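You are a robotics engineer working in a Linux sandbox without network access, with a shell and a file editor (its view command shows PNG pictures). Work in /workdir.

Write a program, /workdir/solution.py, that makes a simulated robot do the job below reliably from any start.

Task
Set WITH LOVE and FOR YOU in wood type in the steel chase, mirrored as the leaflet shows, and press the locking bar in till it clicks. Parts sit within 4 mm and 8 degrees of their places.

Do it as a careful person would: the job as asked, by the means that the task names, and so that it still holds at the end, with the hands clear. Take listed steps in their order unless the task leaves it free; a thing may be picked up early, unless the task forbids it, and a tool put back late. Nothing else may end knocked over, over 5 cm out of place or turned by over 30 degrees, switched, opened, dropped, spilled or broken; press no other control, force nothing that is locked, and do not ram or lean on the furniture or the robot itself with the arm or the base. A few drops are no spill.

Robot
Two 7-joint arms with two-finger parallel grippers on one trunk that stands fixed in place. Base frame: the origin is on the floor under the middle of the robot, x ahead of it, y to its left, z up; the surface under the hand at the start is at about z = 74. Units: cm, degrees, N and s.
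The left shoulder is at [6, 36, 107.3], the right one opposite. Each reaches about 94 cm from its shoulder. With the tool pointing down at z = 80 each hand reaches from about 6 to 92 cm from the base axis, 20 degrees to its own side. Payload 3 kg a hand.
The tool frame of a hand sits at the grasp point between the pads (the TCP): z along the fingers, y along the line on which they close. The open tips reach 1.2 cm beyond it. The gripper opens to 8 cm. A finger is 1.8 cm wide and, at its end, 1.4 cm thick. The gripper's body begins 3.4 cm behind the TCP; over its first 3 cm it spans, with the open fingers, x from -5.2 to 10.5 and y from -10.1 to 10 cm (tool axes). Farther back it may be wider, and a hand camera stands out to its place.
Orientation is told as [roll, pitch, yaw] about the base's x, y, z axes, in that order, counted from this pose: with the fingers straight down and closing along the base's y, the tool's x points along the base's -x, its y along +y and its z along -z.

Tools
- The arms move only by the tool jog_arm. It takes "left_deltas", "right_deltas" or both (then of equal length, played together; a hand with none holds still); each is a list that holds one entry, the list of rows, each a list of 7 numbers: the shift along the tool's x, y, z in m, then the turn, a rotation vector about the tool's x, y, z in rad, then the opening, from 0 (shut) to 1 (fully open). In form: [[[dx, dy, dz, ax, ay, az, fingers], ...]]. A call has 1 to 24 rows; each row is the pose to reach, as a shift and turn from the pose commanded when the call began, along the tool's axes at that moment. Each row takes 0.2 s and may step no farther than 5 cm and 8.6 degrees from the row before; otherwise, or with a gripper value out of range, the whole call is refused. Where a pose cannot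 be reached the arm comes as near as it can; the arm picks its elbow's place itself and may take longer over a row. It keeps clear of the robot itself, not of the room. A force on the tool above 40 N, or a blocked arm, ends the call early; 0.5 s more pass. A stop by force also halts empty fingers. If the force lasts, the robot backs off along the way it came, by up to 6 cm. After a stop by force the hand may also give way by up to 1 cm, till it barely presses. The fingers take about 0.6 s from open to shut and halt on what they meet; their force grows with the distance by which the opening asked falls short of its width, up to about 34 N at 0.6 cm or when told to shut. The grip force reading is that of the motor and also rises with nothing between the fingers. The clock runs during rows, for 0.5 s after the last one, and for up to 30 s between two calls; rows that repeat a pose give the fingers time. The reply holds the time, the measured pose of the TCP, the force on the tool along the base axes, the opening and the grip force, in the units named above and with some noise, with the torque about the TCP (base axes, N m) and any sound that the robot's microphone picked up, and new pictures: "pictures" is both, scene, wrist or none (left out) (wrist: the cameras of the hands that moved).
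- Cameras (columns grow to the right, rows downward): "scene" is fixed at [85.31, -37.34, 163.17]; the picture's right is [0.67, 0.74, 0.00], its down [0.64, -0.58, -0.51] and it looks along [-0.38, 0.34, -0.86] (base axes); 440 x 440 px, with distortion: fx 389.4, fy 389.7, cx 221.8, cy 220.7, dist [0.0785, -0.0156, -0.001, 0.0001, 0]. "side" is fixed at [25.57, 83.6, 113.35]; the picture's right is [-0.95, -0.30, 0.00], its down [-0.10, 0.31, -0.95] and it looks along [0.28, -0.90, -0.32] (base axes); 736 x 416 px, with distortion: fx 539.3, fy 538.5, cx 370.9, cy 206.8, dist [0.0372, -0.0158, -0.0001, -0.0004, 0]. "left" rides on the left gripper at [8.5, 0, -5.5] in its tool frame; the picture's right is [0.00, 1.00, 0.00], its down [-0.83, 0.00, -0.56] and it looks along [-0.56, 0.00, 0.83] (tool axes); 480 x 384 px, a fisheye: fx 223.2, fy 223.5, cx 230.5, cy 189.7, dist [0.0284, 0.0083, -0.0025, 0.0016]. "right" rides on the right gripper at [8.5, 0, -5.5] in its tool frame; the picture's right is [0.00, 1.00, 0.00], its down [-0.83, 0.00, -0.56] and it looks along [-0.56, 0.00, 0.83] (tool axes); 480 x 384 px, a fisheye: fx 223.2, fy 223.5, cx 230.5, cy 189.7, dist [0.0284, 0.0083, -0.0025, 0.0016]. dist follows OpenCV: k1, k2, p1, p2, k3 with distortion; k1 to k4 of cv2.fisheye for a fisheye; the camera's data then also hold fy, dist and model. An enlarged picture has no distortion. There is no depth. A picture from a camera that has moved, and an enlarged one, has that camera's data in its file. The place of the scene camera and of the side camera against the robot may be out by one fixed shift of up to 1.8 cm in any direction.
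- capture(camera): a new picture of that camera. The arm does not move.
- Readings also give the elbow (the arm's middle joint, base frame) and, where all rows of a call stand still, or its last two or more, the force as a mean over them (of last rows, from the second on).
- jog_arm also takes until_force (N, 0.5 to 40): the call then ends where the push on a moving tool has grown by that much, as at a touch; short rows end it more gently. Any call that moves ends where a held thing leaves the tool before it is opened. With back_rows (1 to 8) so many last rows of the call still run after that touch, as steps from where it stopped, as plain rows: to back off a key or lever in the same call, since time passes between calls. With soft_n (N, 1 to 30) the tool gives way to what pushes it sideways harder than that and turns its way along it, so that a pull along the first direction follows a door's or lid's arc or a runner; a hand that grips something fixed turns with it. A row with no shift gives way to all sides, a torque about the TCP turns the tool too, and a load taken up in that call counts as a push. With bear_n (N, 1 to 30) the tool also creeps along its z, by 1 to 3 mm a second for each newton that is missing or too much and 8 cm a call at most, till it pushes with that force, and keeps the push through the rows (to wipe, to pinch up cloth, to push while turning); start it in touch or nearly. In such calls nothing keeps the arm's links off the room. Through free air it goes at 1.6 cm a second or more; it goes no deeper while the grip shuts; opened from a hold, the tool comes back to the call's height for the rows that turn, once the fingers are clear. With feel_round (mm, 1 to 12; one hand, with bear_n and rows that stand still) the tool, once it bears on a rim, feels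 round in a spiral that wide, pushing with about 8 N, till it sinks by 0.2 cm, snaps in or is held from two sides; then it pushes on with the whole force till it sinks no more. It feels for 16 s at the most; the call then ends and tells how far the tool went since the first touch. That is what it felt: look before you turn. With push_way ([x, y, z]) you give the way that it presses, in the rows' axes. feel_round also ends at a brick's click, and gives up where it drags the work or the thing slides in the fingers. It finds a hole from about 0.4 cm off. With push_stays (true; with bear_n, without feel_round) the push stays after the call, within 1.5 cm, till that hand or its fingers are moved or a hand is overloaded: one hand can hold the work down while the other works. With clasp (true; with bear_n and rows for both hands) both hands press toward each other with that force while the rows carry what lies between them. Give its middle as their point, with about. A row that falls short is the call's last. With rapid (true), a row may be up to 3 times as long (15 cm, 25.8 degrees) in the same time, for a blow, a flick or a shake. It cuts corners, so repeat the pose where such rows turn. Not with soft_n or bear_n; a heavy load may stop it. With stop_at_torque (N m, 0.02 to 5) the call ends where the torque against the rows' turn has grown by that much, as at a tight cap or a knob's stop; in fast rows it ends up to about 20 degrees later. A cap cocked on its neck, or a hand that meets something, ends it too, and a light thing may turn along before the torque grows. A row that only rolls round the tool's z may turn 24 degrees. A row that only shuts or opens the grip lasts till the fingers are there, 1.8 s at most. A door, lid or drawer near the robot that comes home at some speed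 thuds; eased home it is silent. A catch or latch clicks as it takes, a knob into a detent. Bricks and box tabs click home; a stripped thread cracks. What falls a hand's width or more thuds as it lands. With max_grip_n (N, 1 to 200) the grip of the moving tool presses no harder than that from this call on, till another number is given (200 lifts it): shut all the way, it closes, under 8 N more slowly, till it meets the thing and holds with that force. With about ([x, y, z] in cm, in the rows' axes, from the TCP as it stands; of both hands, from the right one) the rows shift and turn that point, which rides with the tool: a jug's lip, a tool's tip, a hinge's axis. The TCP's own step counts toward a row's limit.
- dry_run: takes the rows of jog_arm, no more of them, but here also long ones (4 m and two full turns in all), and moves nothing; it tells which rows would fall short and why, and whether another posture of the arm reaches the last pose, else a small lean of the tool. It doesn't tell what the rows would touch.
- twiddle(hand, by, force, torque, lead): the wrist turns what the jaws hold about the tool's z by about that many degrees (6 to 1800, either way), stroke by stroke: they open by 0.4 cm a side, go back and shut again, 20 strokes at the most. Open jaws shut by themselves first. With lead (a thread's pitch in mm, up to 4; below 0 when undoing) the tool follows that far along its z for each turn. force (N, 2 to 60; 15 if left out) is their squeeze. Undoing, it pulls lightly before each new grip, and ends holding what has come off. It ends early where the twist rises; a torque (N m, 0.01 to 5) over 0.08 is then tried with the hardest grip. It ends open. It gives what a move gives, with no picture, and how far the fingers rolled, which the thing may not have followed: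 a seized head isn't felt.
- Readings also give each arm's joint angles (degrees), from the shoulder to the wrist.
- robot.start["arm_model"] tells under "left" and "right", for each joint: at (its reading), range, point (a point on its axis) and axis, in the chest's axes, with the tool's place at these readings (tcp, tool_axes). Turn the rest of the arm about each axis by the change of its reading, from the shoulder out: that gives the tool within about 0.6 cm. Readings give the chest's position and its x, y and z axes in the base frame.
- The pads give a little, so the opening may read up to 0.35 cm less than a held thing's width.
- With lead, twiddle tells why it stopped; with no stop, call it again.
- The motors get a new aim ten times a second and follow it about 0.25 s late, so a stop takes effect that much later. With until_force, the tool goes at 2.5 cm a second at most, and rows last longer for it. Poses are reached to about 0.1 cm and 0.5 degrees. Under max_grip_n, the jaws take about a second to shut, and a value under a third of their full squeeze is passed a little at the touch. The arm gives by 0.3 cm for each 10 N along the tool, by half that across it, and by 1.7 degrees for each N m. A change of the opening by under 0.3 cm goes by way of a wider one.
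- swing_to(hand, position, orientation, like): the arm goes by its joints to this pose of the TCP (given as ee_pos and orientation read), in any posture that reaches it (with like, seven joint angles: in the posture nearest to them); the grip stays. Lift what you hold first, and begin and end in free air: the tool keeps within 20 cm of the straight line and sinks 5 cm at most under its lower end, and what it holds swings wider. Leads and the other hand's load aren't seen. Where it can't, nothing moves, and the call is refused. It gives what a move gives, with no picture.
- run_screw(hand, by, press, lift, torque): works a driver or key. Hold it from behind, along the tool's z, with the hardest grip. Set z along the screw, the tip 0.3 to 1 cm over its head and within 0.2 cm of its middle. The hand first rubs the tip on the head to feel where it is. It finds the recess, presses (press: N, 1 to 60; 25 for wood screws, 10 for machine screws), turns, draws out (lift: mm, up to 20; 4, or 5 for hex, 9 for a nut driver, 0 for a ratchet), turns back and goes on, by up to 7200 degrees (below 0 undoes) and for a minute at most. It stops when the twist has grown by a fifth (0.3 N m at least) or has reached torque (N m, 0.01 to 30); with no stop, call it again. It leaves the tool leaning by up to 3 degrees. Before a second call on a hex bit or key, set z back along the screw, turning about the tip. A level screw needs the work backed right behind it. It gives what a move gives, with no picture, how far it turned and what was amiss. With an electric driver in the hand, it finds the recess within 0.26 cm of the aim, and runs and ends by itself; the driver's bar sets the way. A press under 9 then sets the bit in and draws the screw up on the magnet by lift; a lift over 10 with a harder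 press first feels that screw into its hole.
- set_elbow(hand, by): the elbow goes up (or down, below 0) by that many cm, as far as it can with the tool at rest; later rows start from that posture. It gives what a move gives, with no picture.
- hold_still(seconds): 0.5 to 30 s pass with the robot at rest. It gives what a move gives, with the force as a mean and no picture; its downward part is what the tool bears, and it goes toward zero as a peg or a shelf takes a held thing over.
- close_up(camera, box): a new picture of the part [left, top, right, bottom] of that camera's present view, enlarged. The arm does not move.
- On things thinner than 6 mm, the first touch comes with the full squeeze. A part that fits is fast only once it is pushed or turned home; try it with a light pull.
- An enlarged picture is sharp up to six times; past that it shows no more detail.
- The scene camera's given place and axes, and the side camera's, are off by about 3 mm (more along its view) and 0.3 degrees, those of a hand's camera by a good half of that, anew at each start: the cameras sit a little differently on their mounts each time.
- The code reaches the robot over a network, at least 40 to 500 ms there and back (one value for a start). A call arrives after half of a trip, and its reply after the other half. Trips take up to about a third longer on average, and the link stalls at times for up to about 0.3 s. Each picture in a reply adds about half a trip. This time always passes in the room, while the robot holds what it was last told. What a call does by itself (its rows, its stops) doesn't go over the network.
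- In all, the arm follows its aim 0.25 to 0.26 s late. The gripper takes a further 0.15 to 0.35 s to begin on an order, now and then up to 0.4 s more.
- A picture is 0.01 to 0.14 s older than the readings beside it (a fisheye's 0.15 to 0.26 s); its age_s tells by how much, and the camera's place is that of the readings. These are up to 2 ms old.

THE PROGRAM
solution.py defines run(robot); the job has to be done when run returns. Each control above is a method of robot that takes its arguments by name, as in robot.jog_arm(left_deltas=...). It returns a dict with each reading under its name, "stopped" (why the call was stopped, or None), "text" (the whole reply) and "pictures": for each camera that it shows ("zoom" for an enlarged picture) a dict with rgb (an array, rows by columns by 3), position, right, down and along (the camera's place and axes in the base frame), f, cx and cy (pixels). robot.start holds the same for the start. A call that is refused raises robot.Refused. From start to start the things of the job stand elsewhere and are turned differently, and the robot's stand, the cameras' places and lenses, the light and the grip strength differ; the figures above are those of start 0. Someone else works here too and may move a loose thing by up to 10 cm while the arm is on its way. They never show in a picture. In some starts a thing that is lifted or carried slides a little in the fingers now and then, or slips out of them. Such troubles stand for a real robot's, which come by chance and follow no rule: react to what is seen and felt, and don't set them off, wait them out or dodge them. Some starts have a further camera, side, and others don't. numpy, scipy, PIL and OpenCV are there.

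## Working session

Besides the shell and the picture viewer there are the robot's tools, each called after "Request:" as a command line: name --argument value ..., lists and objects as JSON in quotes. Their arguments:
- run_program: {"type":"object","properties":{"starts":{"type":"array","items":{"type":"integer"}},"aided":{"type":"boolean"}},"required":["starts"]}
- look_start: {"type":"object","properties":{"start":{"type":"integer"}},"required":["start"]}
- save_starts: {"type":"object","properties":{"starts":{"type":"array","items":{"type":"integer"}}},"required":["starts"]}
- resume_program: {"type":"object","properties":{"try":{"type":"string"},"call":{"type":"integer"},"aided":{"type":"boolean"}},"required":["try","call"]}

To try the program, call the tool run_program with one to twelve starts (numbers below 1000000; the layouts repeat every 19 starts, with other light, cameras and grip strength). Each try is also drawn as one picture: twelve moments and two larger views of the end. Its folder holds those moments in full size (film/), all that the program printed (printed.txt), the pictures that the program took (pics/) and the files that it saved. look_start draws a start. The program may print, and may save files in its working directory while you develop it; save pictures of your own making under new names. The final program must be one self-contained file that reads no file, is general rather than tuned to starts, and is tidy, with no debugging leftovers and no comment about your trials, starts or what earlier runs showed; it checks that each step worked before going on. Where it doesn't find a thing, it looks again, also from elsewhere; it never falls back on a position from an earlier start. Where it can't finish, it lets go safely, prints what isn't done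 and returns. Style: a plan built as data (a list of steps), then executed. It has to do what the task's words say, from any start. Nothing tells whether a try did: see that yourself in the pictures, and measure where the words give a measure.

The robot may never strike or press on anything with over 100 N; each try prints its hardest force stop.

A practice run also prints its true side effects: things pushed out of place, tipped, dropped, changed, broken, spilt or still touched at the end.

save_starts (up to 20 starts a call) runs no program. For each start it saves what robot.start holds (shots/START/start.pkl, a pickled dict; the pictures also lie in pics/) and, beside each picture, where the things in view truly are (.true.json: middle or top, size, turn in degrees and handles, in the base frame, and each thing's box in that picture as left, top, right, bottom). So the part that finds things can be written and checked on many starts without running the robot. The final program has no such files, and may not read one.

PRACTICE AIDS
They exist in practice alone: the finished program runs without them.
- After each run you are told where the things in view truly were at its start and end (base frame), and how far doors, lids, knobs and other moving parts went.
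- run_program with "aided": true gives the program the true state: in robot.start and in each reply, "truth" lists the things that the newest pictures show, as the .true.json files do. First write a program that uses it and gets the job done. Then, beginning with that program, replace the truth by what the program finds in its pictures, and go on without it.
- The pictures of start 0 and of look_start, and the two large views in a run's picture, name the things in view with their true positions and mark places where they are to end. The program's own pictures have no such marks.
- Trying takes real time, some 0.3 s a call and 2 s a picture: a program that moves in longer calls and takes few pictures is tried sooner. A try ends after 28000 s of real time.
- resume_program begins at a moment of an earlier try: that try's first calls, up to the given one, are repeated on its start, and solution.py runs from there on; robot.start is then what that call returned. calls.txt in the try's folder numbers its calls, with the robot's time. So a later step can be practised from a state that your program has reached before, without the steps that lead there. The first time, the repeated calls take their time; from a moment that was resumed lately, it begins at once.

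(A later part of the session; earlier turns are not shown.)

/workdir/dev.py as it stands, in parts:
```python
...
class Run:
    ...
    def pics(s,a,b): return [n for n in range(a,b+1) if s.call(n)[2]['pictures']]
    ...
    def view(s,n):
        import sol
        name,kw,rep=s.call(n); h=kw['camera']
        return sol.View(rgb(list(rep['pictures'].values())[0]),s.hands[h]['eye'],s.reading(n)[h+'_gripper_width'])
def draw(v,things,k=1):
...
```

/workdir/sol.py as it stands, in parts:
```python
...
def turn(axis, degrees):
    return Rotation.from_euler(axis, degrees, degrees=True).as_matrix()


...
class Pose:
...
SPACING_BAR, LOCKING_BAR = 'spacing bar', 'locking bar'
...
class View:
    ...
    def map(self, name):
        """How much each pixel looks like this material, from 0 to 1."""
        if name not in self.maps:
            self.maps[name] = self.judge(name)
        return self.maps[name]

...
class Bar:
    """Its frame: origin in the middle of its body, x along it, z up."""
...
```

Request:
run_program --starts '[206,207,208,209,210,211,212,213]'

```text
start 206: the program ran to its end; ended at 2910 s after 1852 calls; force stops 0; side effects: none; picture: runs/023_start206/film.png
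truly, at the start (base frame, cm): spacing bar middle [40.2, -2.3, 75.5], turned 89.0 degrees; letter w block middle [52.7, -14.5, 76.1], turned 176.0 degrees; letter i block middle [34.8, -19.5, 76.1], turned -96.0 degrees; letter t block middle [34.6, -34.1, 75.2], turned -100.0 degrees; letter h block middle [60.7, 12.4, 75.2], turned -51.0 degrees; space block middle [55.1, -24.5, 75.9], turned 162.0 degrees; letter l block middle [48.7, -28.0, 76.1], turned -132.0 degrees; letter o block middle [57.4, -0.4, 76.1], turned -152.0 degrees; letter v block middle [54.6, -36.0, 75.2], turned -123.0 degrees; letter e block middle [31.5, 26.9, 76.1], turned -68.0 degrees; heart block middle [28.4, -11.1, 75.2], turned -44.0 degrees; letter f block middle [27.4, -16.3, 75.2], turned -152.0 degrees; letter o block middle [40.6, 36.9, 75.2], turned -148.0 degrees; letter r block middle [57.0, 28.3, 76.1], turned -113.0 degrees; space block middle [61.5, -21.7, 75.0], turned 3.0 degrees; letter y block middle [62.7, 26.5, 75.2], turned 48.0 degrees
truly, at the end (base frame, cm): spacing bar middle [47.4, 0.4, 75.8], turned 90.0 degrees; letter w block middle [50.1, -7.2, 76.4], turned -90.0 degrees; letter i block middle [50.5, -4.9, 76.4], turned -90.0 degrees; letter t block middle [51.4, -3.2, 76.4], turned -91.0 degrees; letter h block middle [50.3, -1.1, 76.4], turned -89.0 degrees; space block middle [50.0, 0.8, 76.2], turned -90.0 degrees; letter l block middle [50.0, 2.4, 76.4], turned -90.0 degrees; letter o block middle [50.2, 4.5, 76.4], turned -90.0 degrees; letter v block middle [50.4, 6.7, 76.4], turned -89.0 degrees; letter e block middle [49.6, 8.8, 76.4], turned -90.0 degrees; heart block middle [45.2, -7.7, 76.4], turned -90.0 degrees; letter f block middle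 [45.2, -5.7, 76.4], turned -90.0 degrees; letter o block middle [45.1, 4.3, 76.4], turned -90.0 degrees; letter r block middle [45.1, -1.4, 76.4], turned -90.0 degrees; space block middle [45.2, 0.3, 76.2], turned 90.0 degrees; letter y block middle [45.1, 2.1, 76.4], turned -90.0 degrees
Trouble: the W was dropped for a test.
Trouble: the F was dropped for a test.
Trouble: the F is not where it was.
Trouble: the locking bar was dropped for a test.
Trouble: the locking bar is not where it was.
Trouble: the locking bar is not where it was.
Trouble: the locking bar is not where it was.
Trouble: the locking bar is not where it was.
Trouble: the locking bar is not where it was.
Trouble: the locking bar is not where it was.
Not in place: locking bar.

start 207: the program ran to its end; ended at 2616 s after 2060 calls; force stops 0; side effects: none; picture: runs/023_start207/film.png
truly, at the start (base frame, cm): spacing bar middle [37.9, 0.5, 75.5], turned -89.0 degrees; letter w block middle [61.0, 3.3, 75.3], turned -110.0 degrees; letter i block middle [26.6, -23.0, 75.2], turned -158.0 degrees; letter t block middle [41.1, -22.8, 76.1], turned -57.0 degrees; letter h block middle [28.1, 9.1, 75.2], turned -65.0 degrees; space block middle [36.5, -33.3, 75.0], turned 44.0 degrees; letter l block middle [28.9, -34.3, 75.2], turned 25.0 degrees; letter o block middle [51.5, 37.9, 75.2], turned -59.0 degrees; letter v block middle [52.3, -27.4, 76.1], turned 37.0 degrees; letter e block middle [32.4, -12.4, 76.1], turned -146.0 degrees; heart block middle [36.3, -19.3, 76.1], turned -126.0 degrees; letter f block middle [26.8, -12.0, 75.2], turned 129.0 degrees; letter o block middle [57.8, 11.3, 76.1], turned -123.0 degrees; letter r block middle [37.9, 28.0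, 76.1], turned 36.0 degrees; space block middle [28.1, -0.4, 75.0], turned -99.0 degrees; letter y block middle [54.7, 24.3, 76.1], turned 106.0 degrees
truly, at the end (base frame, cm): spacing bar middle [47.2, 0.5, 75.8], turned -90.0 degrees; letter w block middle [49.3, -7.2, 76.4], turned -90.0 degrees; letter i block middle [49.3, -4.9, 76.4], turned -90.0 degrees; letter t block middle [49.3, -3.3, 76.4], turned -90.0 degrees; letter h block middle [49.3, -1.2, 76.4], turned -90.0 degrees; space block middle [49.3, 0.6, 76.2], turned 90.0 degrees; letter l block middle [49.3, 2.3, 76.4], turned -90.0 degrees; letter o block middle [49.3, 4.4, 76.4], turned -90.0 degrees; letter v block middle [49.3, 6.6, 76.4], turned -90.0 degrees; letter e block middle [49.3, 8.6, 76.4], turned -90.0 degrees; heart block middle [45.1, -7.8, 76.4], turned -90.0 degrees; letter f block middle [45.1, -5.8, 76.4], turned -90.0 degrees; letter o block middle [45.1, -3.7, 76.4], turned -90.0 degrees; letter r block middle [45.1, -1.5, 76.4], turned -90.0 degrees; space block middle [45.1, 0.2, 76.2], turned -90.0 degrees; letter y block middle [45.1, 2.0, 76.4], turned -90.0 degrees
Trouble: the I was dropped for a test.
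Trouble: the F was dropped for a test.
Trouble: no F was found.
Trouble: no F was found.
Trouble: no F was found.
Trouble: no F was found.
Trouble: the locking bar was dropped for a test.
Trouble: the locking bar did not click.
Both lines are set and locked.

start 208: the program ran to its end; ended at 2628 s after 2034 calls; force stops 0; side effects: none; picture: runs/023_start208/film.png
truly, at the start (base frame, cm): spacing bar middle [49.5, 15.9, 75.5], turned -6.0 degrees; letter w block middle [48.8, 26.1, 76.1], turned -92.0 degrees; letter i block middle [38.7, -14.9, 76.1], turned 164.0 degrees; letter t block middle [65.2, -12.4, 75.2], turned -119.0 degrees; letter h block middle [51.3, 37.0, 75.2], turned -16.0 degrees; space block middle [31.8, -2.3, 75.0], turned 119.0 degrees; letter l block middle [49.7, -28.3, 76.1], turned -31.0 degrees; letter o block middle [31.6, 26.9, 75.2], turned 162.0 degrees; letter v block middle [48.5, -35.9, 75.2], turned 85.0 degrees; letter e block middle [33.4, 21.4, 75.2], turned -27.0 degrees; heart block middle [47.1, -23.2, 76.1], turned -106.0 degrees; letter f block middle [62.6, -35.5, 75.2], turned -60.0 degrees; letter o block middle [65.9, 16.6, 75.2], turned -96.0 degrees; letter r block middle [66.4, 25.3, 75.2], turned 34.0 degrees; space block middle [36.8, -30.2, 75.9], turned -143.0 degrees; letter y block middle [33.5, 15.5, 75.2], turned -110.0 degrees
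truly, at the end (base frame, cm): spacing bar middle [52.2, 0.5, 75.8], turned 90.0 degrees; letter w block middle [54.3, -7.2, 76.4], turned -90.0 degrees; letter i block middle [54.3, -4.9, 76.4], turned 90.0 degrees; letter t block middle [54.3, -3.2, 76.4], turned -90.0 degrees; letter h block middle [54.3, -1.1, 76.4], turned -90.0 degrees; space block middle [54.3, 0.7, 76.2], turned -90.0 degrees; letter l block middle [54.3, 2.3, 76.4], turned -90.0 degrees; letter o block middle [50.1, -3.6, 76.4], turned 90.0 degrees; letter v block middle [54.3, 6.6, 76.4], turned -89.0 degrees; letter e block middle [54.3, 8.7, 76.4], turned -90.0 degrees; heart block middle [50.1, -7.8, 76.4], turned -90.0 degrees; letter f block middle [50.1, -5.7, 76.4], turned -90.0 degrees; letter o block middle [50.1, 4.3, 76.4], turned -90.0 degrees; letter r block middle [50.1, -1.5, 76.4], turned -90.0 degrees; space block middle [50.1, 0.3, 76.2], turned -90.0 degrees; letter y block middle [50.1, 2.0, 76.4], turned -89.0 degrees
Trouble: the T was dropped for a test.
Trouble: no I was found.
Trouble: the fingers did not get hold of the L.
Trouble: the heart slipped out of the fingers.
Trouble: the F has slid in the fingers.
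Trouble: the R was dropped for a test.
Trouble: the locking bar was dropped for a test.
Trouble: the locking bar is not where it was.
Both lines are set and locked.

start 209: the program ran to its end; ended at 2779 s after 1855 calls; force stops 0; side effects: none; picture: runs/023_start209/film.png
truly, at the start (base frame, cm): spacing bar middle [52.9, 0.5, 75.5], turned -89.0 degrees; letter w block middle [58.0, 15.4, 76.1], turned -18.0 degrees; letter i block middle [75.6, 1.1, 74.6], turned 73.0 degrees; letter t block middle [63.9, -36.3, 75.2], turned 170.0 degrees; letter h block middle [43.9, 12.5, 75.6], turned 82.0 degrees; space block middle [64.5, -32.9, 74.7], turned -151.0 degrees; letter l block middle [45.6, -15.3, 76.1], turned 113.0 degrees; letter o block middle [51.9, 36.2, 75.2], turned -180.0 degrees; letter v block middle [53.3, -32.3, 75.2], turned 10.0 degrees; letter e block middle [41.8, -2.9, 75.2], turned -118.0 degrees; heart block middle [69.9, -21.0, 76.1], turned -51.0 degrees; letter f block middle [41.5, -10.6, 75.2], turned 56.0 degrees; letter o block middle [61.5, 26.7, 76.1], turned 82.0 degrees; letter r block middle [43.2, 24.6, 75.2], turned -40.0 degrees; space block middle [75.7, -1.7, 75.0], turned 177.0 degrees; letter y block middle [41.7, 7.0, 75.2], turned -62.0 degrees
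truly, at the end (base frame, cm): spacing bar middle [62.3, 0.5, 75.8], turned -90.0 degrees; letter w block middle [64.4, -7.1, 76.4], turned -90.0 degrees; letter i block middle [64.4, -4.9, 76.4], turned -90.0 degrees; letter t block middle [64.4, -3.2, 76.4], turned -90.0 degrees; letter h block middle [64.4, -1.1, 76.4], turned -90.0 degrees; space block middle [60.2, 0.2, 76.2], turned -90.0 degrees; letter l block middle [64.4, 2.4, 76.4], turned -90.0 degrees; letter o block middle [60.2, 4.1, 76.4], turned 90.0 degrees; letter v block middle [64.4, 6.7, 76.4], turned -90.0 degrees; letter e block middle [64.4, 8.9, 76.4], turned -90.0 degrees; heart block middle [60.2, -7.7, 76.4], turned -90.0 degrees; letter f block middle [60.2, -5.7, 76.4], turned -90.0 degrees; letter o block middle [64.4, 4.5, 76.4], turned -90.0 degrees; letter r block middle [60.2, -1.5, 76.4], turned -90.0 degrees; space block middle [64.4, 0.7, 76.2], turned 90.0 degrees; letter y block middle [60.1, 2.0, 76.4], turned -90.0 degrees
Trouble: the spacing bar does not sit in its place.
Trouble: the W was dropped for a test.
Trouble: the O was dropped for a test.
Trouble: the locking bar was dropped for a test.
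Trouble: there is no way to take hold of the W.
Both lines are set and locked.

start 210: the program ran to its end; ended at 2563 s after 2064 calls; force stops 0; side effects: none; picture: runs/023_start210/film.png
truly, at the start (base frame, cm): spacing bar middle [27.2, -8.0, 74.6], turned -99.0 degrees; letter w block middle [36.1, 11.8, 76.1], turned 74.0 degrees; letter i block middle [56.7, -33.6, 76.1], turned 173.0 degrees; letter t block middle [51.6, -40.4, 76.1], turned 169.0 degrees; letter h block middle [59.7, -1.6, 75.2], turned -10.0 degrees; space block middle [37.0, -0.8, 75.9], turned 102.0 degrees; letter l block middle [42.0, -45.5, 75.2], turned -70.0 degrees; letter o block middle [53.8, 18.0, 76.1], turned 163.0 degrees; letter v block middle [28.0, -21.8, 75.2], turned -165.0 degrees; letter e block middle [39.5, -12.4, 76.1], turned 147.0 degrees; heart block middle [39.9, -39.4, 76.1], turned 89.0 degrees; letter f block middle [54.4, -29.5, 76.1], turned 72.0 degrees; letter o block middle [61.6, 16.9, 75.2], turned 65.0 degrees; letter r block middle [48.3, 9.4, 76.1], turned 127.0 degrees; space block middle [61.9, -34.7, 75.0], turned -64.0 degrees; letter y block middle [54.3, 8.7, 76.1], turned 83.0 degrees
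truly, at the end (base frame, cm): spacing bar middle [47.4, -9.4, 75.8], turned -90.0 degrees; letter w block middle [50.2, -17.1, 76.4], turned -90.0 degrees; letter i block middle [49.9, -14.8, 76.4], turned -90.0 degrees; letter t block middle [50.1, -13.2, 76.4], turned -90.0 degrees; letter h block middle [50.0, -11.1, 76.4], turned -90.0 degrees; space block middle [50.4, -9.2, 76.2], turned 90.0 degrees; letter l block middle [50.1, -7.6, 76.4], turned -90.0 degrees; letter o block middle [49.8, -5.5, 76.4], turned 90.0 degrees; letter v block middle [50.2, -3.3, 76.4], turned -89.0 degrees; letter e block middle [49.7, -1.1, 76.4], turned -90.0 degrees; heart block middle [45.3, -17.7, 76.4], turned -90.0 degrees; letter f block middle [45.2, -15.7, 76.4], turned -90.0 degrees; letter o block middle [45.3, -5.6, 76.4], turned -90.0 degrees; letter r block middle [45.3, -11.4, 76.4], turned -89.0 degrees; space block middle [45.3, -9.5, 76.2], turned 90.0 degrees; letter y block middle [45.2, -7.8, 76.4], turned -90.0 degrees
Trouble: the W was dropped for a test.
Trouble: the F is not where it was.
Trouble: the heart was dropped for a test.
Trouble: the locking bar was dropped for a test.
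Trouble: the locking bar is not where it was.
Trouble: the locking bar is not where it was.
Trouble: the locking bar is not where it was.
Trouble: the locking bar is not where it was.
Trouble: the locking bar is not where it was.
Trouble: the locking bar is not where it was.
Not in place: locking bar.

start 211: the program ran to its end; ended at 3090 s after 2095 calls; force stops 0; side effects: none; picture: runs/023_start211/film.png
truly, at the start (base frame, cm): spacing bar middle [42.9, -4.5, 75.5], turned -89.0 degrees; letter w block middle [58.6, 23.7, 76.1], turned 118.0 degrees; letter i block middle [32.7, -3.0, 75.2], turned -9.0 degrees; letter t block middle [62.4, -32.8, 76.1], turned 137.0 degrees; letter h block middle [46.2, 27.5, 75.7], turned 43.0 degrees; space block middle [35.7, 10.2, 75.9], turned -6.0 degrees; letter l block middle [38.2, -3.8, 76.1], turned 135.0 degrees; letter o block middle [40.3, 28.8, 75.1], turned -22.0 degrees; letter v block middle [31.6, -23.6, 75.2], turned -22.0 degrees; letter e block middle [32.5, -10.4, 75.3], turned 101.0 degrees; heart block middle [36.6, -20.1, 76.1], turned -45.0 degrees; letter f block middle [33.8, -38.1, 75.2], turned 67.0 degrees; letter o block middle [43.1, -19.3, 76.1], turned -5.0 degrees; letter r block middle [56.5, 33.2, 75.2], turned 119.0 degrees; space block middle [56.0, -35.1, 75.9], turned -115.0 degrees; letter y block middle [49.0, 15.6, 76.1], turned 96.0 degrees
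truly, at the end (base frame, cm): spacing bar middle [52.3, -4.5, 75.8], turned -90.0 degrees; letter w block middle [54.4, -12.2, 76.4], turned -90.0 degrees; letter i block middle [54.4, -9.9, 76.4], turned -90.0 degrees; letter t block middle [54.4, -8.3, 76.4], turned -90.0 degrees; letter h block middle [54.4, -6.2, 76.4], turned -90.0 degrees; space block middle [54.4, -4.4, 76.2], turned 90.0 degrees; letter l block middle [54.4, -2.7, 76.4], turned -90.0 degrees; letter o block middle [50.1, -8.6, 76.4], turned -90.0 degrees; letter v block middle [54.4, 1.5, 76.4], turned -90.0 degrees; letter e block middle [54.4, 3.7, 76.4], turned -90.0 degrees; heart block middle [50.1, -12.7, 76.4], turned -90.0 degrees; letter f block middle [50.2, -10.7, 76.4], turned -90.0 degrees; letter o block middle [54.4, -0.7, 76.4], turned 90.0 degrees; letter r block middle [50.1, -6.5, 76.4], turned -90.0 degrees; space block middle [50.2, -4.7, 76.2], turned -90.0 degrees; letter y block middle [50.2, -3.0, 76.4], turned -90.0 degrees
Trouble: the spacing bar is not where it was.
Trouble: the I was dropped for a test.
Trouble: the O was dropped for a test.
Trouble: the locking bar was dropped for a test.
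Trouble: the fingers met something on the way to the F.
Trouble: the fingers met something on the way to the F.
Both lines are set and locked.

start 212: the program ran to its end; ended at 2499 s after 1835 calls; force stops 0; side effects: none; picture: runs/023_start212/film.png
truly, at the start (base frame, cm): spacing bar middle [37.9, 0.5, 75.5], turned -89.0 degrees; letter w block middle [30.5, -3.9, 76.1], turned -64.0 degrees; letter i block middle [32.8, -22.4, 76.1], turned -38.0 degrees; letter t block middle [62.7, -29.3, 75.2], turned 139.0 degrees; letter h block middle [41.8, 20.3, 76.1], turned -12.0 degrees; space block middle [59.8, 0.8, 75.0], turned -166.0 degrees; letter l block middle [52.2, -35.9, 75.2], turned 117.0 degrees; letter o block middle [27.9, 13.6, 75.2], turned 6.0 degrees; letter v block middle [31.0, -18.0, 76.1], turned -161.0 degrees; letter e block middle [57.8, 8.7, 76.1], turned 88.0 degrees; heart block middle [26.8, -23.2, 75.2], turned -77.0 degrees; letter f block middle [54.6, -22.2, 76.1], turned -50.0 degrees; letter o block middle [47.6, 22.6, 76.1], turned 22.0 degrees; letter r block middle [34.8, 26.9, 76.1], turned 49.0 degrees; space block middle [39.9, -16.4, 75.9], turned -165.0 degrees; letter y block middle [62.3, 28.1, 75.2], turned 145.0 degrees
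truly, at the end (base frame, cm): spacing bar middle [47.1, 0.5, 75.8], turned -90.0 degrees; letter w block middle [49.1, -7.2, 76.4], turned -90.0 degrees; letter i block middle [49.2, -5.0, 76.4], turned 90.0 degrees; letter t block middle [49.2, -3.3, 76.4], turned -90.0 degrees; letter h block middle [49.2, -1.2, 76.4], turned -90.0 degrees; space block middle [49.2, 0.6, 76.2], turned 90.0 degrees; letter l block middle [49.2, 2.3, 76.4], turned -90.0 degrees; letter o block middle [44.9, -3.7, 76.4], turned 90.0 degrees; letter v block middle [49.2, 6.6, 76.4], turned -90.0 degrees; letter e block middle [49.2, 8.7, 76.4], turned -90.0 degrees; heart block middle [45.0, 8.6, 76.4], turned -90.0 degrees; letter f block middle [45.0, -5.7, 76.4], turned -90.0 degrees; letter o block middle [49.2, 4.3, 76.4], turned 90.0 degrees; letter r block middle [44.9, -1.5, 76.4], turned -90.0 degrees; space block middle [45.0, 0.2, 76.2], turned -90.0 degrees; letter y block middle [45.1, 2.0, 76.4], turned -90.0 degrees
Trouble: the T has slid in the fingers.
Trouble: the space has slid in the fingers.
Trouble: the L was dropped for a test.
Trouble: the E was dropped for a test.
Trouble: the locking bar slipped out of the fingers.
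Trouble: the locking bar was dropped for a test.
Both lines are set and locked.

start 213: the program ran to its end; ended at 3129 s after 2197 calls; force stops 0; side effects: none; picture: runs/023_start213/film.png
truly, at the start (base frame, cm): spacing bar middle [39.2, -25.1, 74.6], turned 88.0 degrees; letter w block middle [71.4, 24.7, 75.2], turned -151.0 degrees; letter i block middle [43.0, -32.1, 76.1], turned 109.0 degrees; letter t block middle [64.1, -39.8, 75.2], turned -69.0 degrees; letter h block middle [54.9, 11.6, 76.1], turned 10.0 degrees; space block middle [45.5, 11.6, 75.9], turned 100.0 degrees; letter l block middle [44.6, -42.3, 75.2], turned -54.0 degrees; letter o block middle [44.3, 19.8, 76.1], turned -46.0 degrees; letter v block middle [71.0, -23.0, 75.1], turned 10.0 degrees; letter e block middle [70.2, -2.5, 75.2], turned -67.0 degrees; heart block middle [67.2, -11.5, 76.1], turned 114.0 degrees; letter f block middle [71.0, -31.3, 75.2], turned -72.0 degrees; letter o block middle [44.7, 31.6, 75.2], turned -120.0 degrees; letter r block middle [39.1, 10.7, 75.7], turned -56.0 degrees; space block middle [60.4, -33.9, 75.9], turned -56.0 degrees; letter y block middle [61.5, 30.0, 75.2], turned 142.0 degrees
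truly, at the end (base frame, cm): spacing bar middle [57.3, -4.5, 75.8], turned 90.0 degrees; letter w block middle [59.4, -12.2, 76.4], turned -90.0 degrees; letter i block middle [59.4, -9.9, 76.4], turned -90.0 degrees; letter t block middle [59.3, -8.3, 76.4], turned -90.0 degrees; letter h block middle [59.3, -6.1, 76.4], turned -90.0 degrees; space block middle [55.1, -4.6, 76.2], turned 90.0 degrees; letter l block middle [59.3, -2.7, 76.4], turned -90.0 degrees; letter o block middle [59.3, -0.6, 76.4], turned -90.0 degrees; letter v block middle [59.3, 1.6, 76.4], turned -90.0 degrees; letter e block middle [59.3, 3.9, 76.4], turned -90.0 degrees; heart block middle [55.2, -12.7, 76.4], turned -90.0 degrees; letter f block middle [55.2, -10.7, 76.4], turned -90.0 degrees; letter o block middle [55.2, -8.7, 76.4], turned -90.0 degrees; letter r block middle [55.1, -6.4, 76.4], turned -90.0 degrees; space block middle [59.3, -4.3, 76.2], turned 90.0 degrees; letter y block middle [55.1, -2.9, 76.4], turned -90.0 degrees
Trouble: the V was dropped for a test.
Trouble: the heart slipped out of the fingers.
Trouble: the O has slid in the fingers.
Trouble: the Y was dropped for a test.
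Trouble: the U slipped out of the fingers.
Trouble: the locking bar was dropped for a test.
Trouble: the W is not where it was.
Both lines are set and locked.
```

```bash
cd /workdir; for s in 206 210 208; do echo "#### $s"; n=$(grep -B1 'locking bar was dropped' runs/023_start$s/log.txt | head -1 | sed 's/^\[ *\([0-9]*\).*/\1/'); ./lq 023_start$s $n $((n+215)) 190 | grep -v '^[0-9]* [A-Za-z]*@\[.*76\.[23]\] yaw-\?[89]' | head -24; done
```

```text
#### 206
1153 TEST DROP (-4.7934677159903, -4.56407340389175, 4.5)
1155 !! the locking bar was dropped for a test
1155 > check_chase
1189 chase [48.3 0.5 76.1] 0.0434125808598407
1214 inspect sp 0.0,0.0 0; W -0.0,-0.0 -0; I 0.8,-0.0 -0; T 1.8,-0.0 -1; H 0.0,0.0 0; sp 0.1,-0.0 0; L 0.0,0.0 -0; O 0.0,-0.0 -0; V 0.0,0.0 0; E 0.0,0.0 0; he -0.0,-0.0 -0; F -0.1,-0.0 -0; O -0.0
1214 RIDER space@[48.2 -4.1 78.3 ] tilt22 yaw-92
1214 > survey
1234 space@[48.2 -4.1 78.3 ] tilt22 yaw-92
1234 locking bar@[47.4 -4. 76.5] tilt1 yaw90
1234 ==== STEP 19 locking bar [3.4 0. ]
1264 inspect sp 0.0,0.0 0; W 0.0,0.0 -0; I 0.0,0.0 0; T 0.0,0.0 -0; H -0.0,-0.0 -0; sp -0.0,0.1 0; L -0.0,0.0 0; O 0.0,0.0 0; V 0.0,-0.0 0; E 0.0,-0.0 -0; he 0.0,0.0 -0; F 0.0,0.0 -0; O 0.0,0.0 1
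1266 > pick right locking bar@[47.4 -4. 76.5] tilt1 yaw90 take [47.6 -3.9 78.6] yaw0 open3.2 leave [51.9 0.5 77.9] yaw0
1270 !! the locking bar is not where it was
1270 > check_chase
1305 chase [48.3 0.5 76.1] 0.0434125808598407
1330 inspect sp 0.0,0.0 0; W 0.0,-0.0 -0; I 0.0,0.0 0; T 0.0,0.0 -0; H 0.0,-0.0 0; sp 0.0,0.0 0; L 0.0,-0.0 0; O -0.0,-0.0 -0; V -0.0,-0.0 -0; E -0.0,-0.0 -0; he 0.0,0.0 0; F 0.0,0.0 0; O 0.0,0.0
1330 RIDER space@[48.1 -4.1 78.3] tilt21 yaw86
1330 > survey
1350 space@[48.1 -4.1 78.3] tilt21 yaw86
1350 locking bar@[47.4 -4.0 76.5] yaw90
1350 ==== STEP 19 locking bar [3.4 0. ]
#### 210
1335 TEST DROP (-3.21069153505995, -5.211226002496825, 4.5)
1337 !! the locking bar was dropped for a test
1337 > check_chase
1371 chase [48.3 -9.4 76.1] -0.1485616413973729
1397 inspect sp 0.0,0.0 0; W -0.0,-0.0 0; I 0.0,-0.0 -0; T 0.0,0.0 -0; H 0.0,-0.0 -0; sp 0.0,-0.0 0; L 0.0,0.0 0; O 0.0,-0.0 0; V -0.0,0.0 -0; E -0.0,0.0 -0; he 0.0,-0.0 0; F 0.0,-0.0 -0; O -0.0,
1397 > survey
1417 locking bar@[ 47.9 -14.7 76.7 ] yaw90
1417 ==== STEP 19 locking bar [3.4 0. ]
1446 inspect sp 0.0,0.0 0; W 0.0,-0.0 -0; I -0.0,-0.0 0; T 0.0,-0.0 -0; H -0.0,0.0 0; sp -0.0,-0.0 -0; L -0.0,-0.0 0; O -0.0,0.0 0; V 0.0,0.0 -0; E 0.0,0.0 0; he 0.0,-0.0 -0; F 0.0,-0.0 -0; O 0.0
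1447 > pick right locking bar@[ 47.9 -14.7 76.7 ] yaw90 take [ 47.7 -14.7 78.8] yaw-179 open3.2 leave [52.0 -9.5 77.9] yaw-0
1451 !! the locking bar is not where it was
1451 > check_chase
1492 chase [48.3 -9.4 76.1] -0.1485616413973729
1519 inspect sp 0.0,0.0 0; W 0.0,-0.0 0; I 0.0,0.0 -0; T 0.0,-0.0 0; H -0.0,0.0 0; sp -0.0,-0.0 0; L -0.0,-0.0 -0; O 0.0,-0.0 0; V 0.0,-0.0 0; E 0.0,-0.0 -0; he 0.0,-0.0 0; F 0.0,-0.0 -0; O 0.0,0
1519 > survey
1539 locking bar@[ 47.9 -14.6 76.6] yaw90
1539 ==== STEP 19 locking bar [3.4 0. ]
#### 208
1684 TEST DROP (0.0304281426197299, -1.236387953529638, 4.5)
1686 !! the locking bar was dropped for a test
1686 > check_chase
1722 chase [53.2 0.5 76.0] 0.07058424155028566
1747 inspect sp 0.0,0.0 0; W -0.6,0.0 0; I -0.5,0.0 0; T -0.5,0.0 0; H -0.1,0.0 -0; sp -0.5,0.0 -0; L -0.7,0.0 0; O -0.2,0.1 0; V -0.5,0.1 0; E -0.6,-0.1 0; he -0.0,-0.0 0; F -0.0,-0.0 0; O -0.0,
1747 > survey
1770 space@[50.1 0.2 76.1] yaw-89
1770 locking bar@[56.6 -0.4 76.0] tilt90 yaw90
1770 ==== STEP 19 locking bar [3.4 0. ]
1796 inspect sp 0.0,0.0 0; W 0.0,0.0 -0; I 0.0,0.0 0; T 0.0,0.0 0; H -0.0,0.0 -0; sp -0.0,0.0 0; L -0.0,0.0 -0; O -0.0,-0.0 0; V -0.0,-0.0 0; E 0.0,-0.0 0; he -0.0,0.0 0; F 0.0,0.0 0; O -0.0,0.0 
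1801 > pick left locking bar@[56.6 -0.4 76.0] tilt90 yaw90 take [59.0 -0.4 77.3] yaw-179 lean-20.0 open2.1 leave [41.6 -0.4 78.5 ] yaw0 lean50.0
1806 !! the locking bar is not where it was
1806 > check_chase
1842 chase [53.2 0.5 76.0] 0.07058424155028566
1867 inspect sp 0.0,0.0 0; W -0.0,-0.0 -0; I -0.0,-0.0 0; T -0.0,-0.0 0; H 0.0,-0.0 -0; sp 0.0,0.0 0; L 0.0,-0.0 0; O 0.0,-0.0 0; V -0.0,-0.0 0; E -0.0,-0.0 0; he -0.0,-0.0 -0; F -0.0,-0.0 0; O -
1867 > survey
1890 locking bar@[56.7 -0.6 76.8] tilt90 yaw89
1890 ==== STEP 19 locking bar [3.4 0. ]
```

```bash
cd /workdir && cat > t68.py <<'E'
"""bars drawn into pictures: t68.py RUN size cols x,y,z,yaw,roll calls..."""
from dev import *
from sol import *
R=Run(sys.argv[1]); s=int(sys.argv[2]); cols=int(sys.argv[3]); x,y,z,yaw,roll=map(float,sys.argv[4].split(',')); ims=[]
bar=Bar(LOCKING_BAR,Pose(np.array([x,y,z]),turn('z',yaw)@turn('x',roll)))
for a in sys.argv[5:]:
    lo,_,hi=a.partition('-')
    for c in R.pics(int(lo),int(hi or lo)):
        v=R.view(c); im=draw(v,[bar]); k=s/max(im.shape[:2]); im=cv2.resize(im,None,fx=k,fy=k,interpolation=cv2.INTER_AREA)
        o=np.zeros((s,s,3),np.uint8); o[:im.shape[0],:im.shape[1]]=im; cv2.putText(o,str(c),(3,14),0,0.5,(0,255,255),1); ims.append(o)
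while len(ims)%cols: ims.append(ims[0]*0)
cv2.imwrite('w/'+sys.argv[1][-3:]+'.png',np.vstack([np.hstack(ims[i:i+cols]) for i in range(0,len(ims),cols)])); print(len(ims))
E
export OMP_NUM_THREADS=1; python3 t68.py 023_start206 300 5 47.4,-4,76.5,90,0 1267-1270 1158-1161 1165-1167; python3 t68.py 023_start210 300 5 47.9,-14.7,76.7,90,0 1447-1451 1341-1350;  python3 - <<'E'
import cv2,numpy as np
cv2.imwrite('/workdir/w/a.png',np.vstack([cv2.imread(f'/workdir/w/{s}.png') for s in (206,210)]))
E
```

```text
10
10
```

View /workdir/w/a.png

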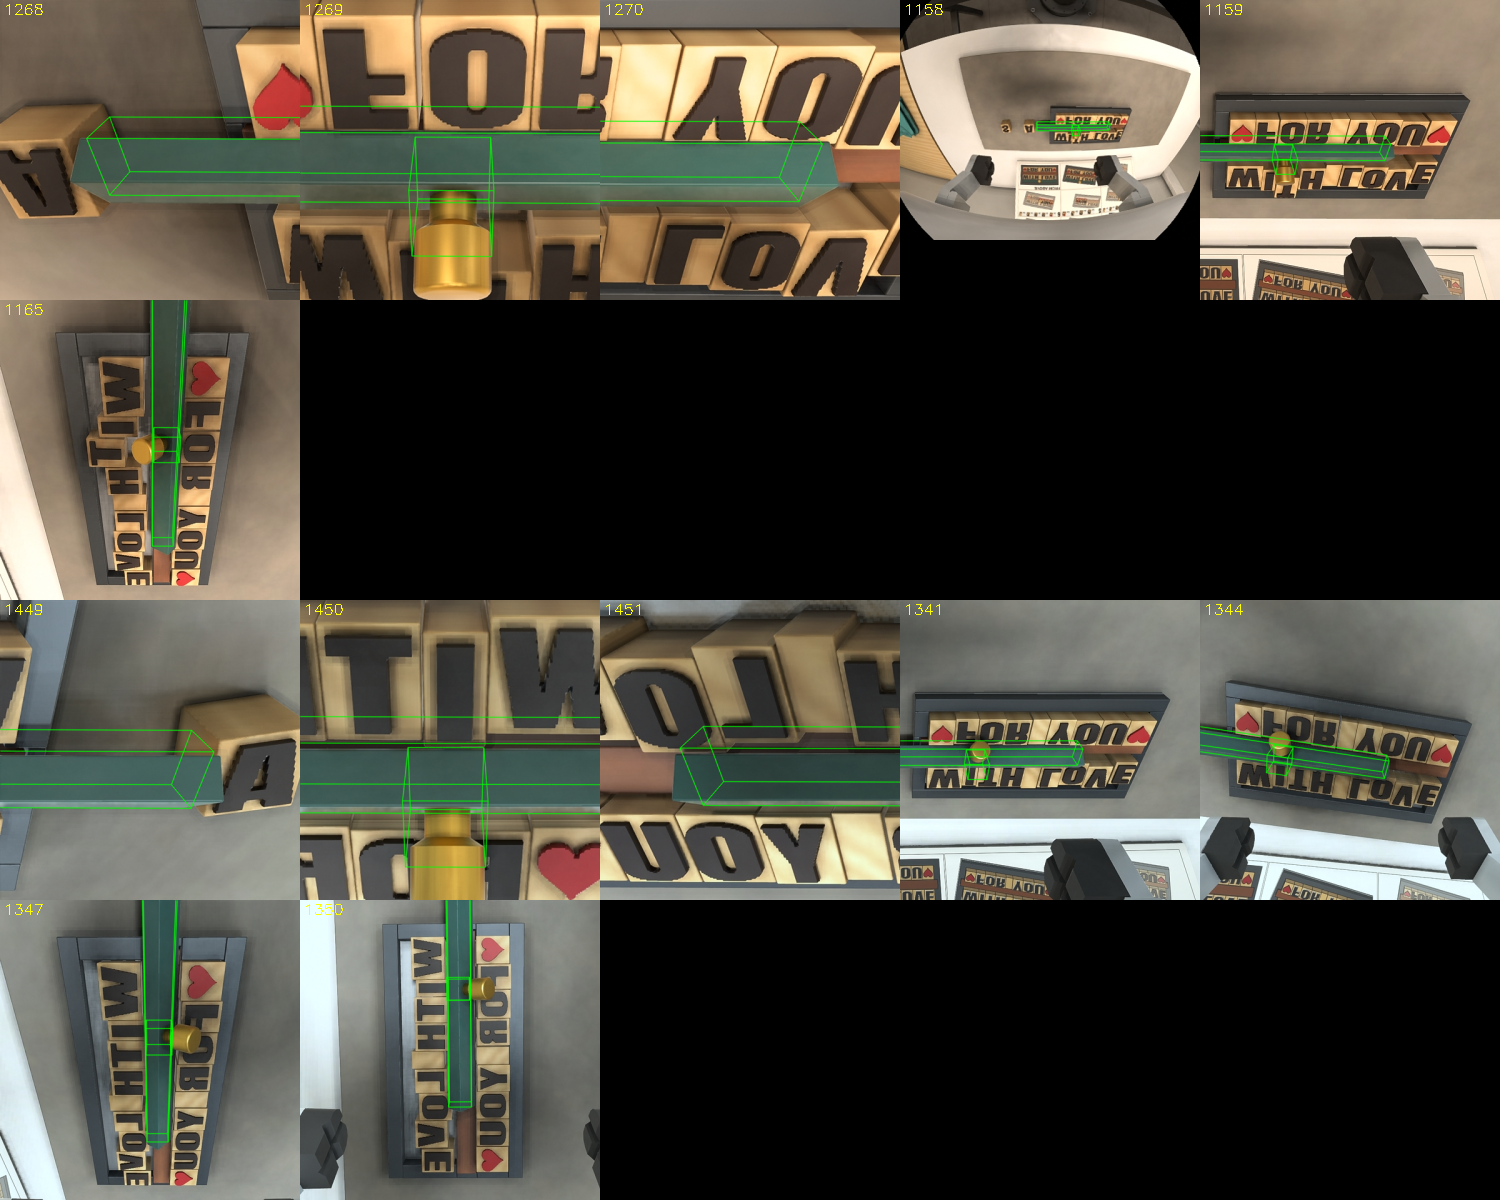

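```bash
cd /workdir; ls; ls src; wc -l src/*.py; cat w/opt.py; cat build.py
```

```text
build.py
dbg.py
dev.py
e.py
ed.py
lg
lq
mock.py
mont.py
pics
plansim.py
runs
shots
sol.py
solution.py
src
start0
survey.py
t1.py
t10.py
t11.py
t12.py
t13.py
t2.py
t20.py
t21.py
t22.py
t23.py
t24.py
t25.py
t26.py
t27.py
t28.py
t2b.py
t3.py
t30.py
t31.py
t32.py
t33.py
t34.py
t35.py
t36.py
t37.py
t38.py
t39.py
t4.py
t40.py
t41.py
t42.py
t43.py
t44.py
t45.py
t46.py
t47.py
t48.py
t49.py
t5.py
t50.py
t51.py
t52.py
t53.py
t54.py
t55.py
t56.py
t57.py
t58.py
t59.py
t6.py
t60.py
t61.py
t62.py
t63.py
t64.py
t65.py
t66.py
t67.py
t68.py
t7.py
t8.py
t9.py
w
a_base.py
b_const.py
c_view.py
cc_fit.py
d_chase.py
e1.py
e2.py
e3.py
e4.py
e5.py
explib.py
f_bench.py
g_type.py
h_hand.py
i_bench.py
j_ways.py
k_work.py
l_set.py
   101 src/a_base.py
    40 src/b_const.py
   195 src/c_view.py
   117 src/cc_fit.py
   100 src/d_chase.py
    27 src/e1.py
    17 src/e2.py
    26 src/e3.py
    16 src/e4.py
    47 src/e5.py
    55 src/explib.py
   165 src/f_bench.py
   232 src/g_type.py
   191 src/h_hand.py
   207 src/i_bench.py
   167 src/j_ways.py
   282 src/k_work.py
   418 src/l_set.py
  2403 total
RANDOM_DROPS=(list(range(1,19)),2)
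LOCK_DROP=True
import sys,glob
parts=sorted(glob.glob('/workdir/src/[a-z]*_*.py'))
txt=''.join(open(p).read() for p in parts)
open('/workdir/sol.py','w').write(txt)
extra=''.join('\n\n'+open(f).read() for f in sys.argv[1:] if f!='final')
if sys.argv[1:]: open('/workdir/solution.py','w').write(txt+extra)
```

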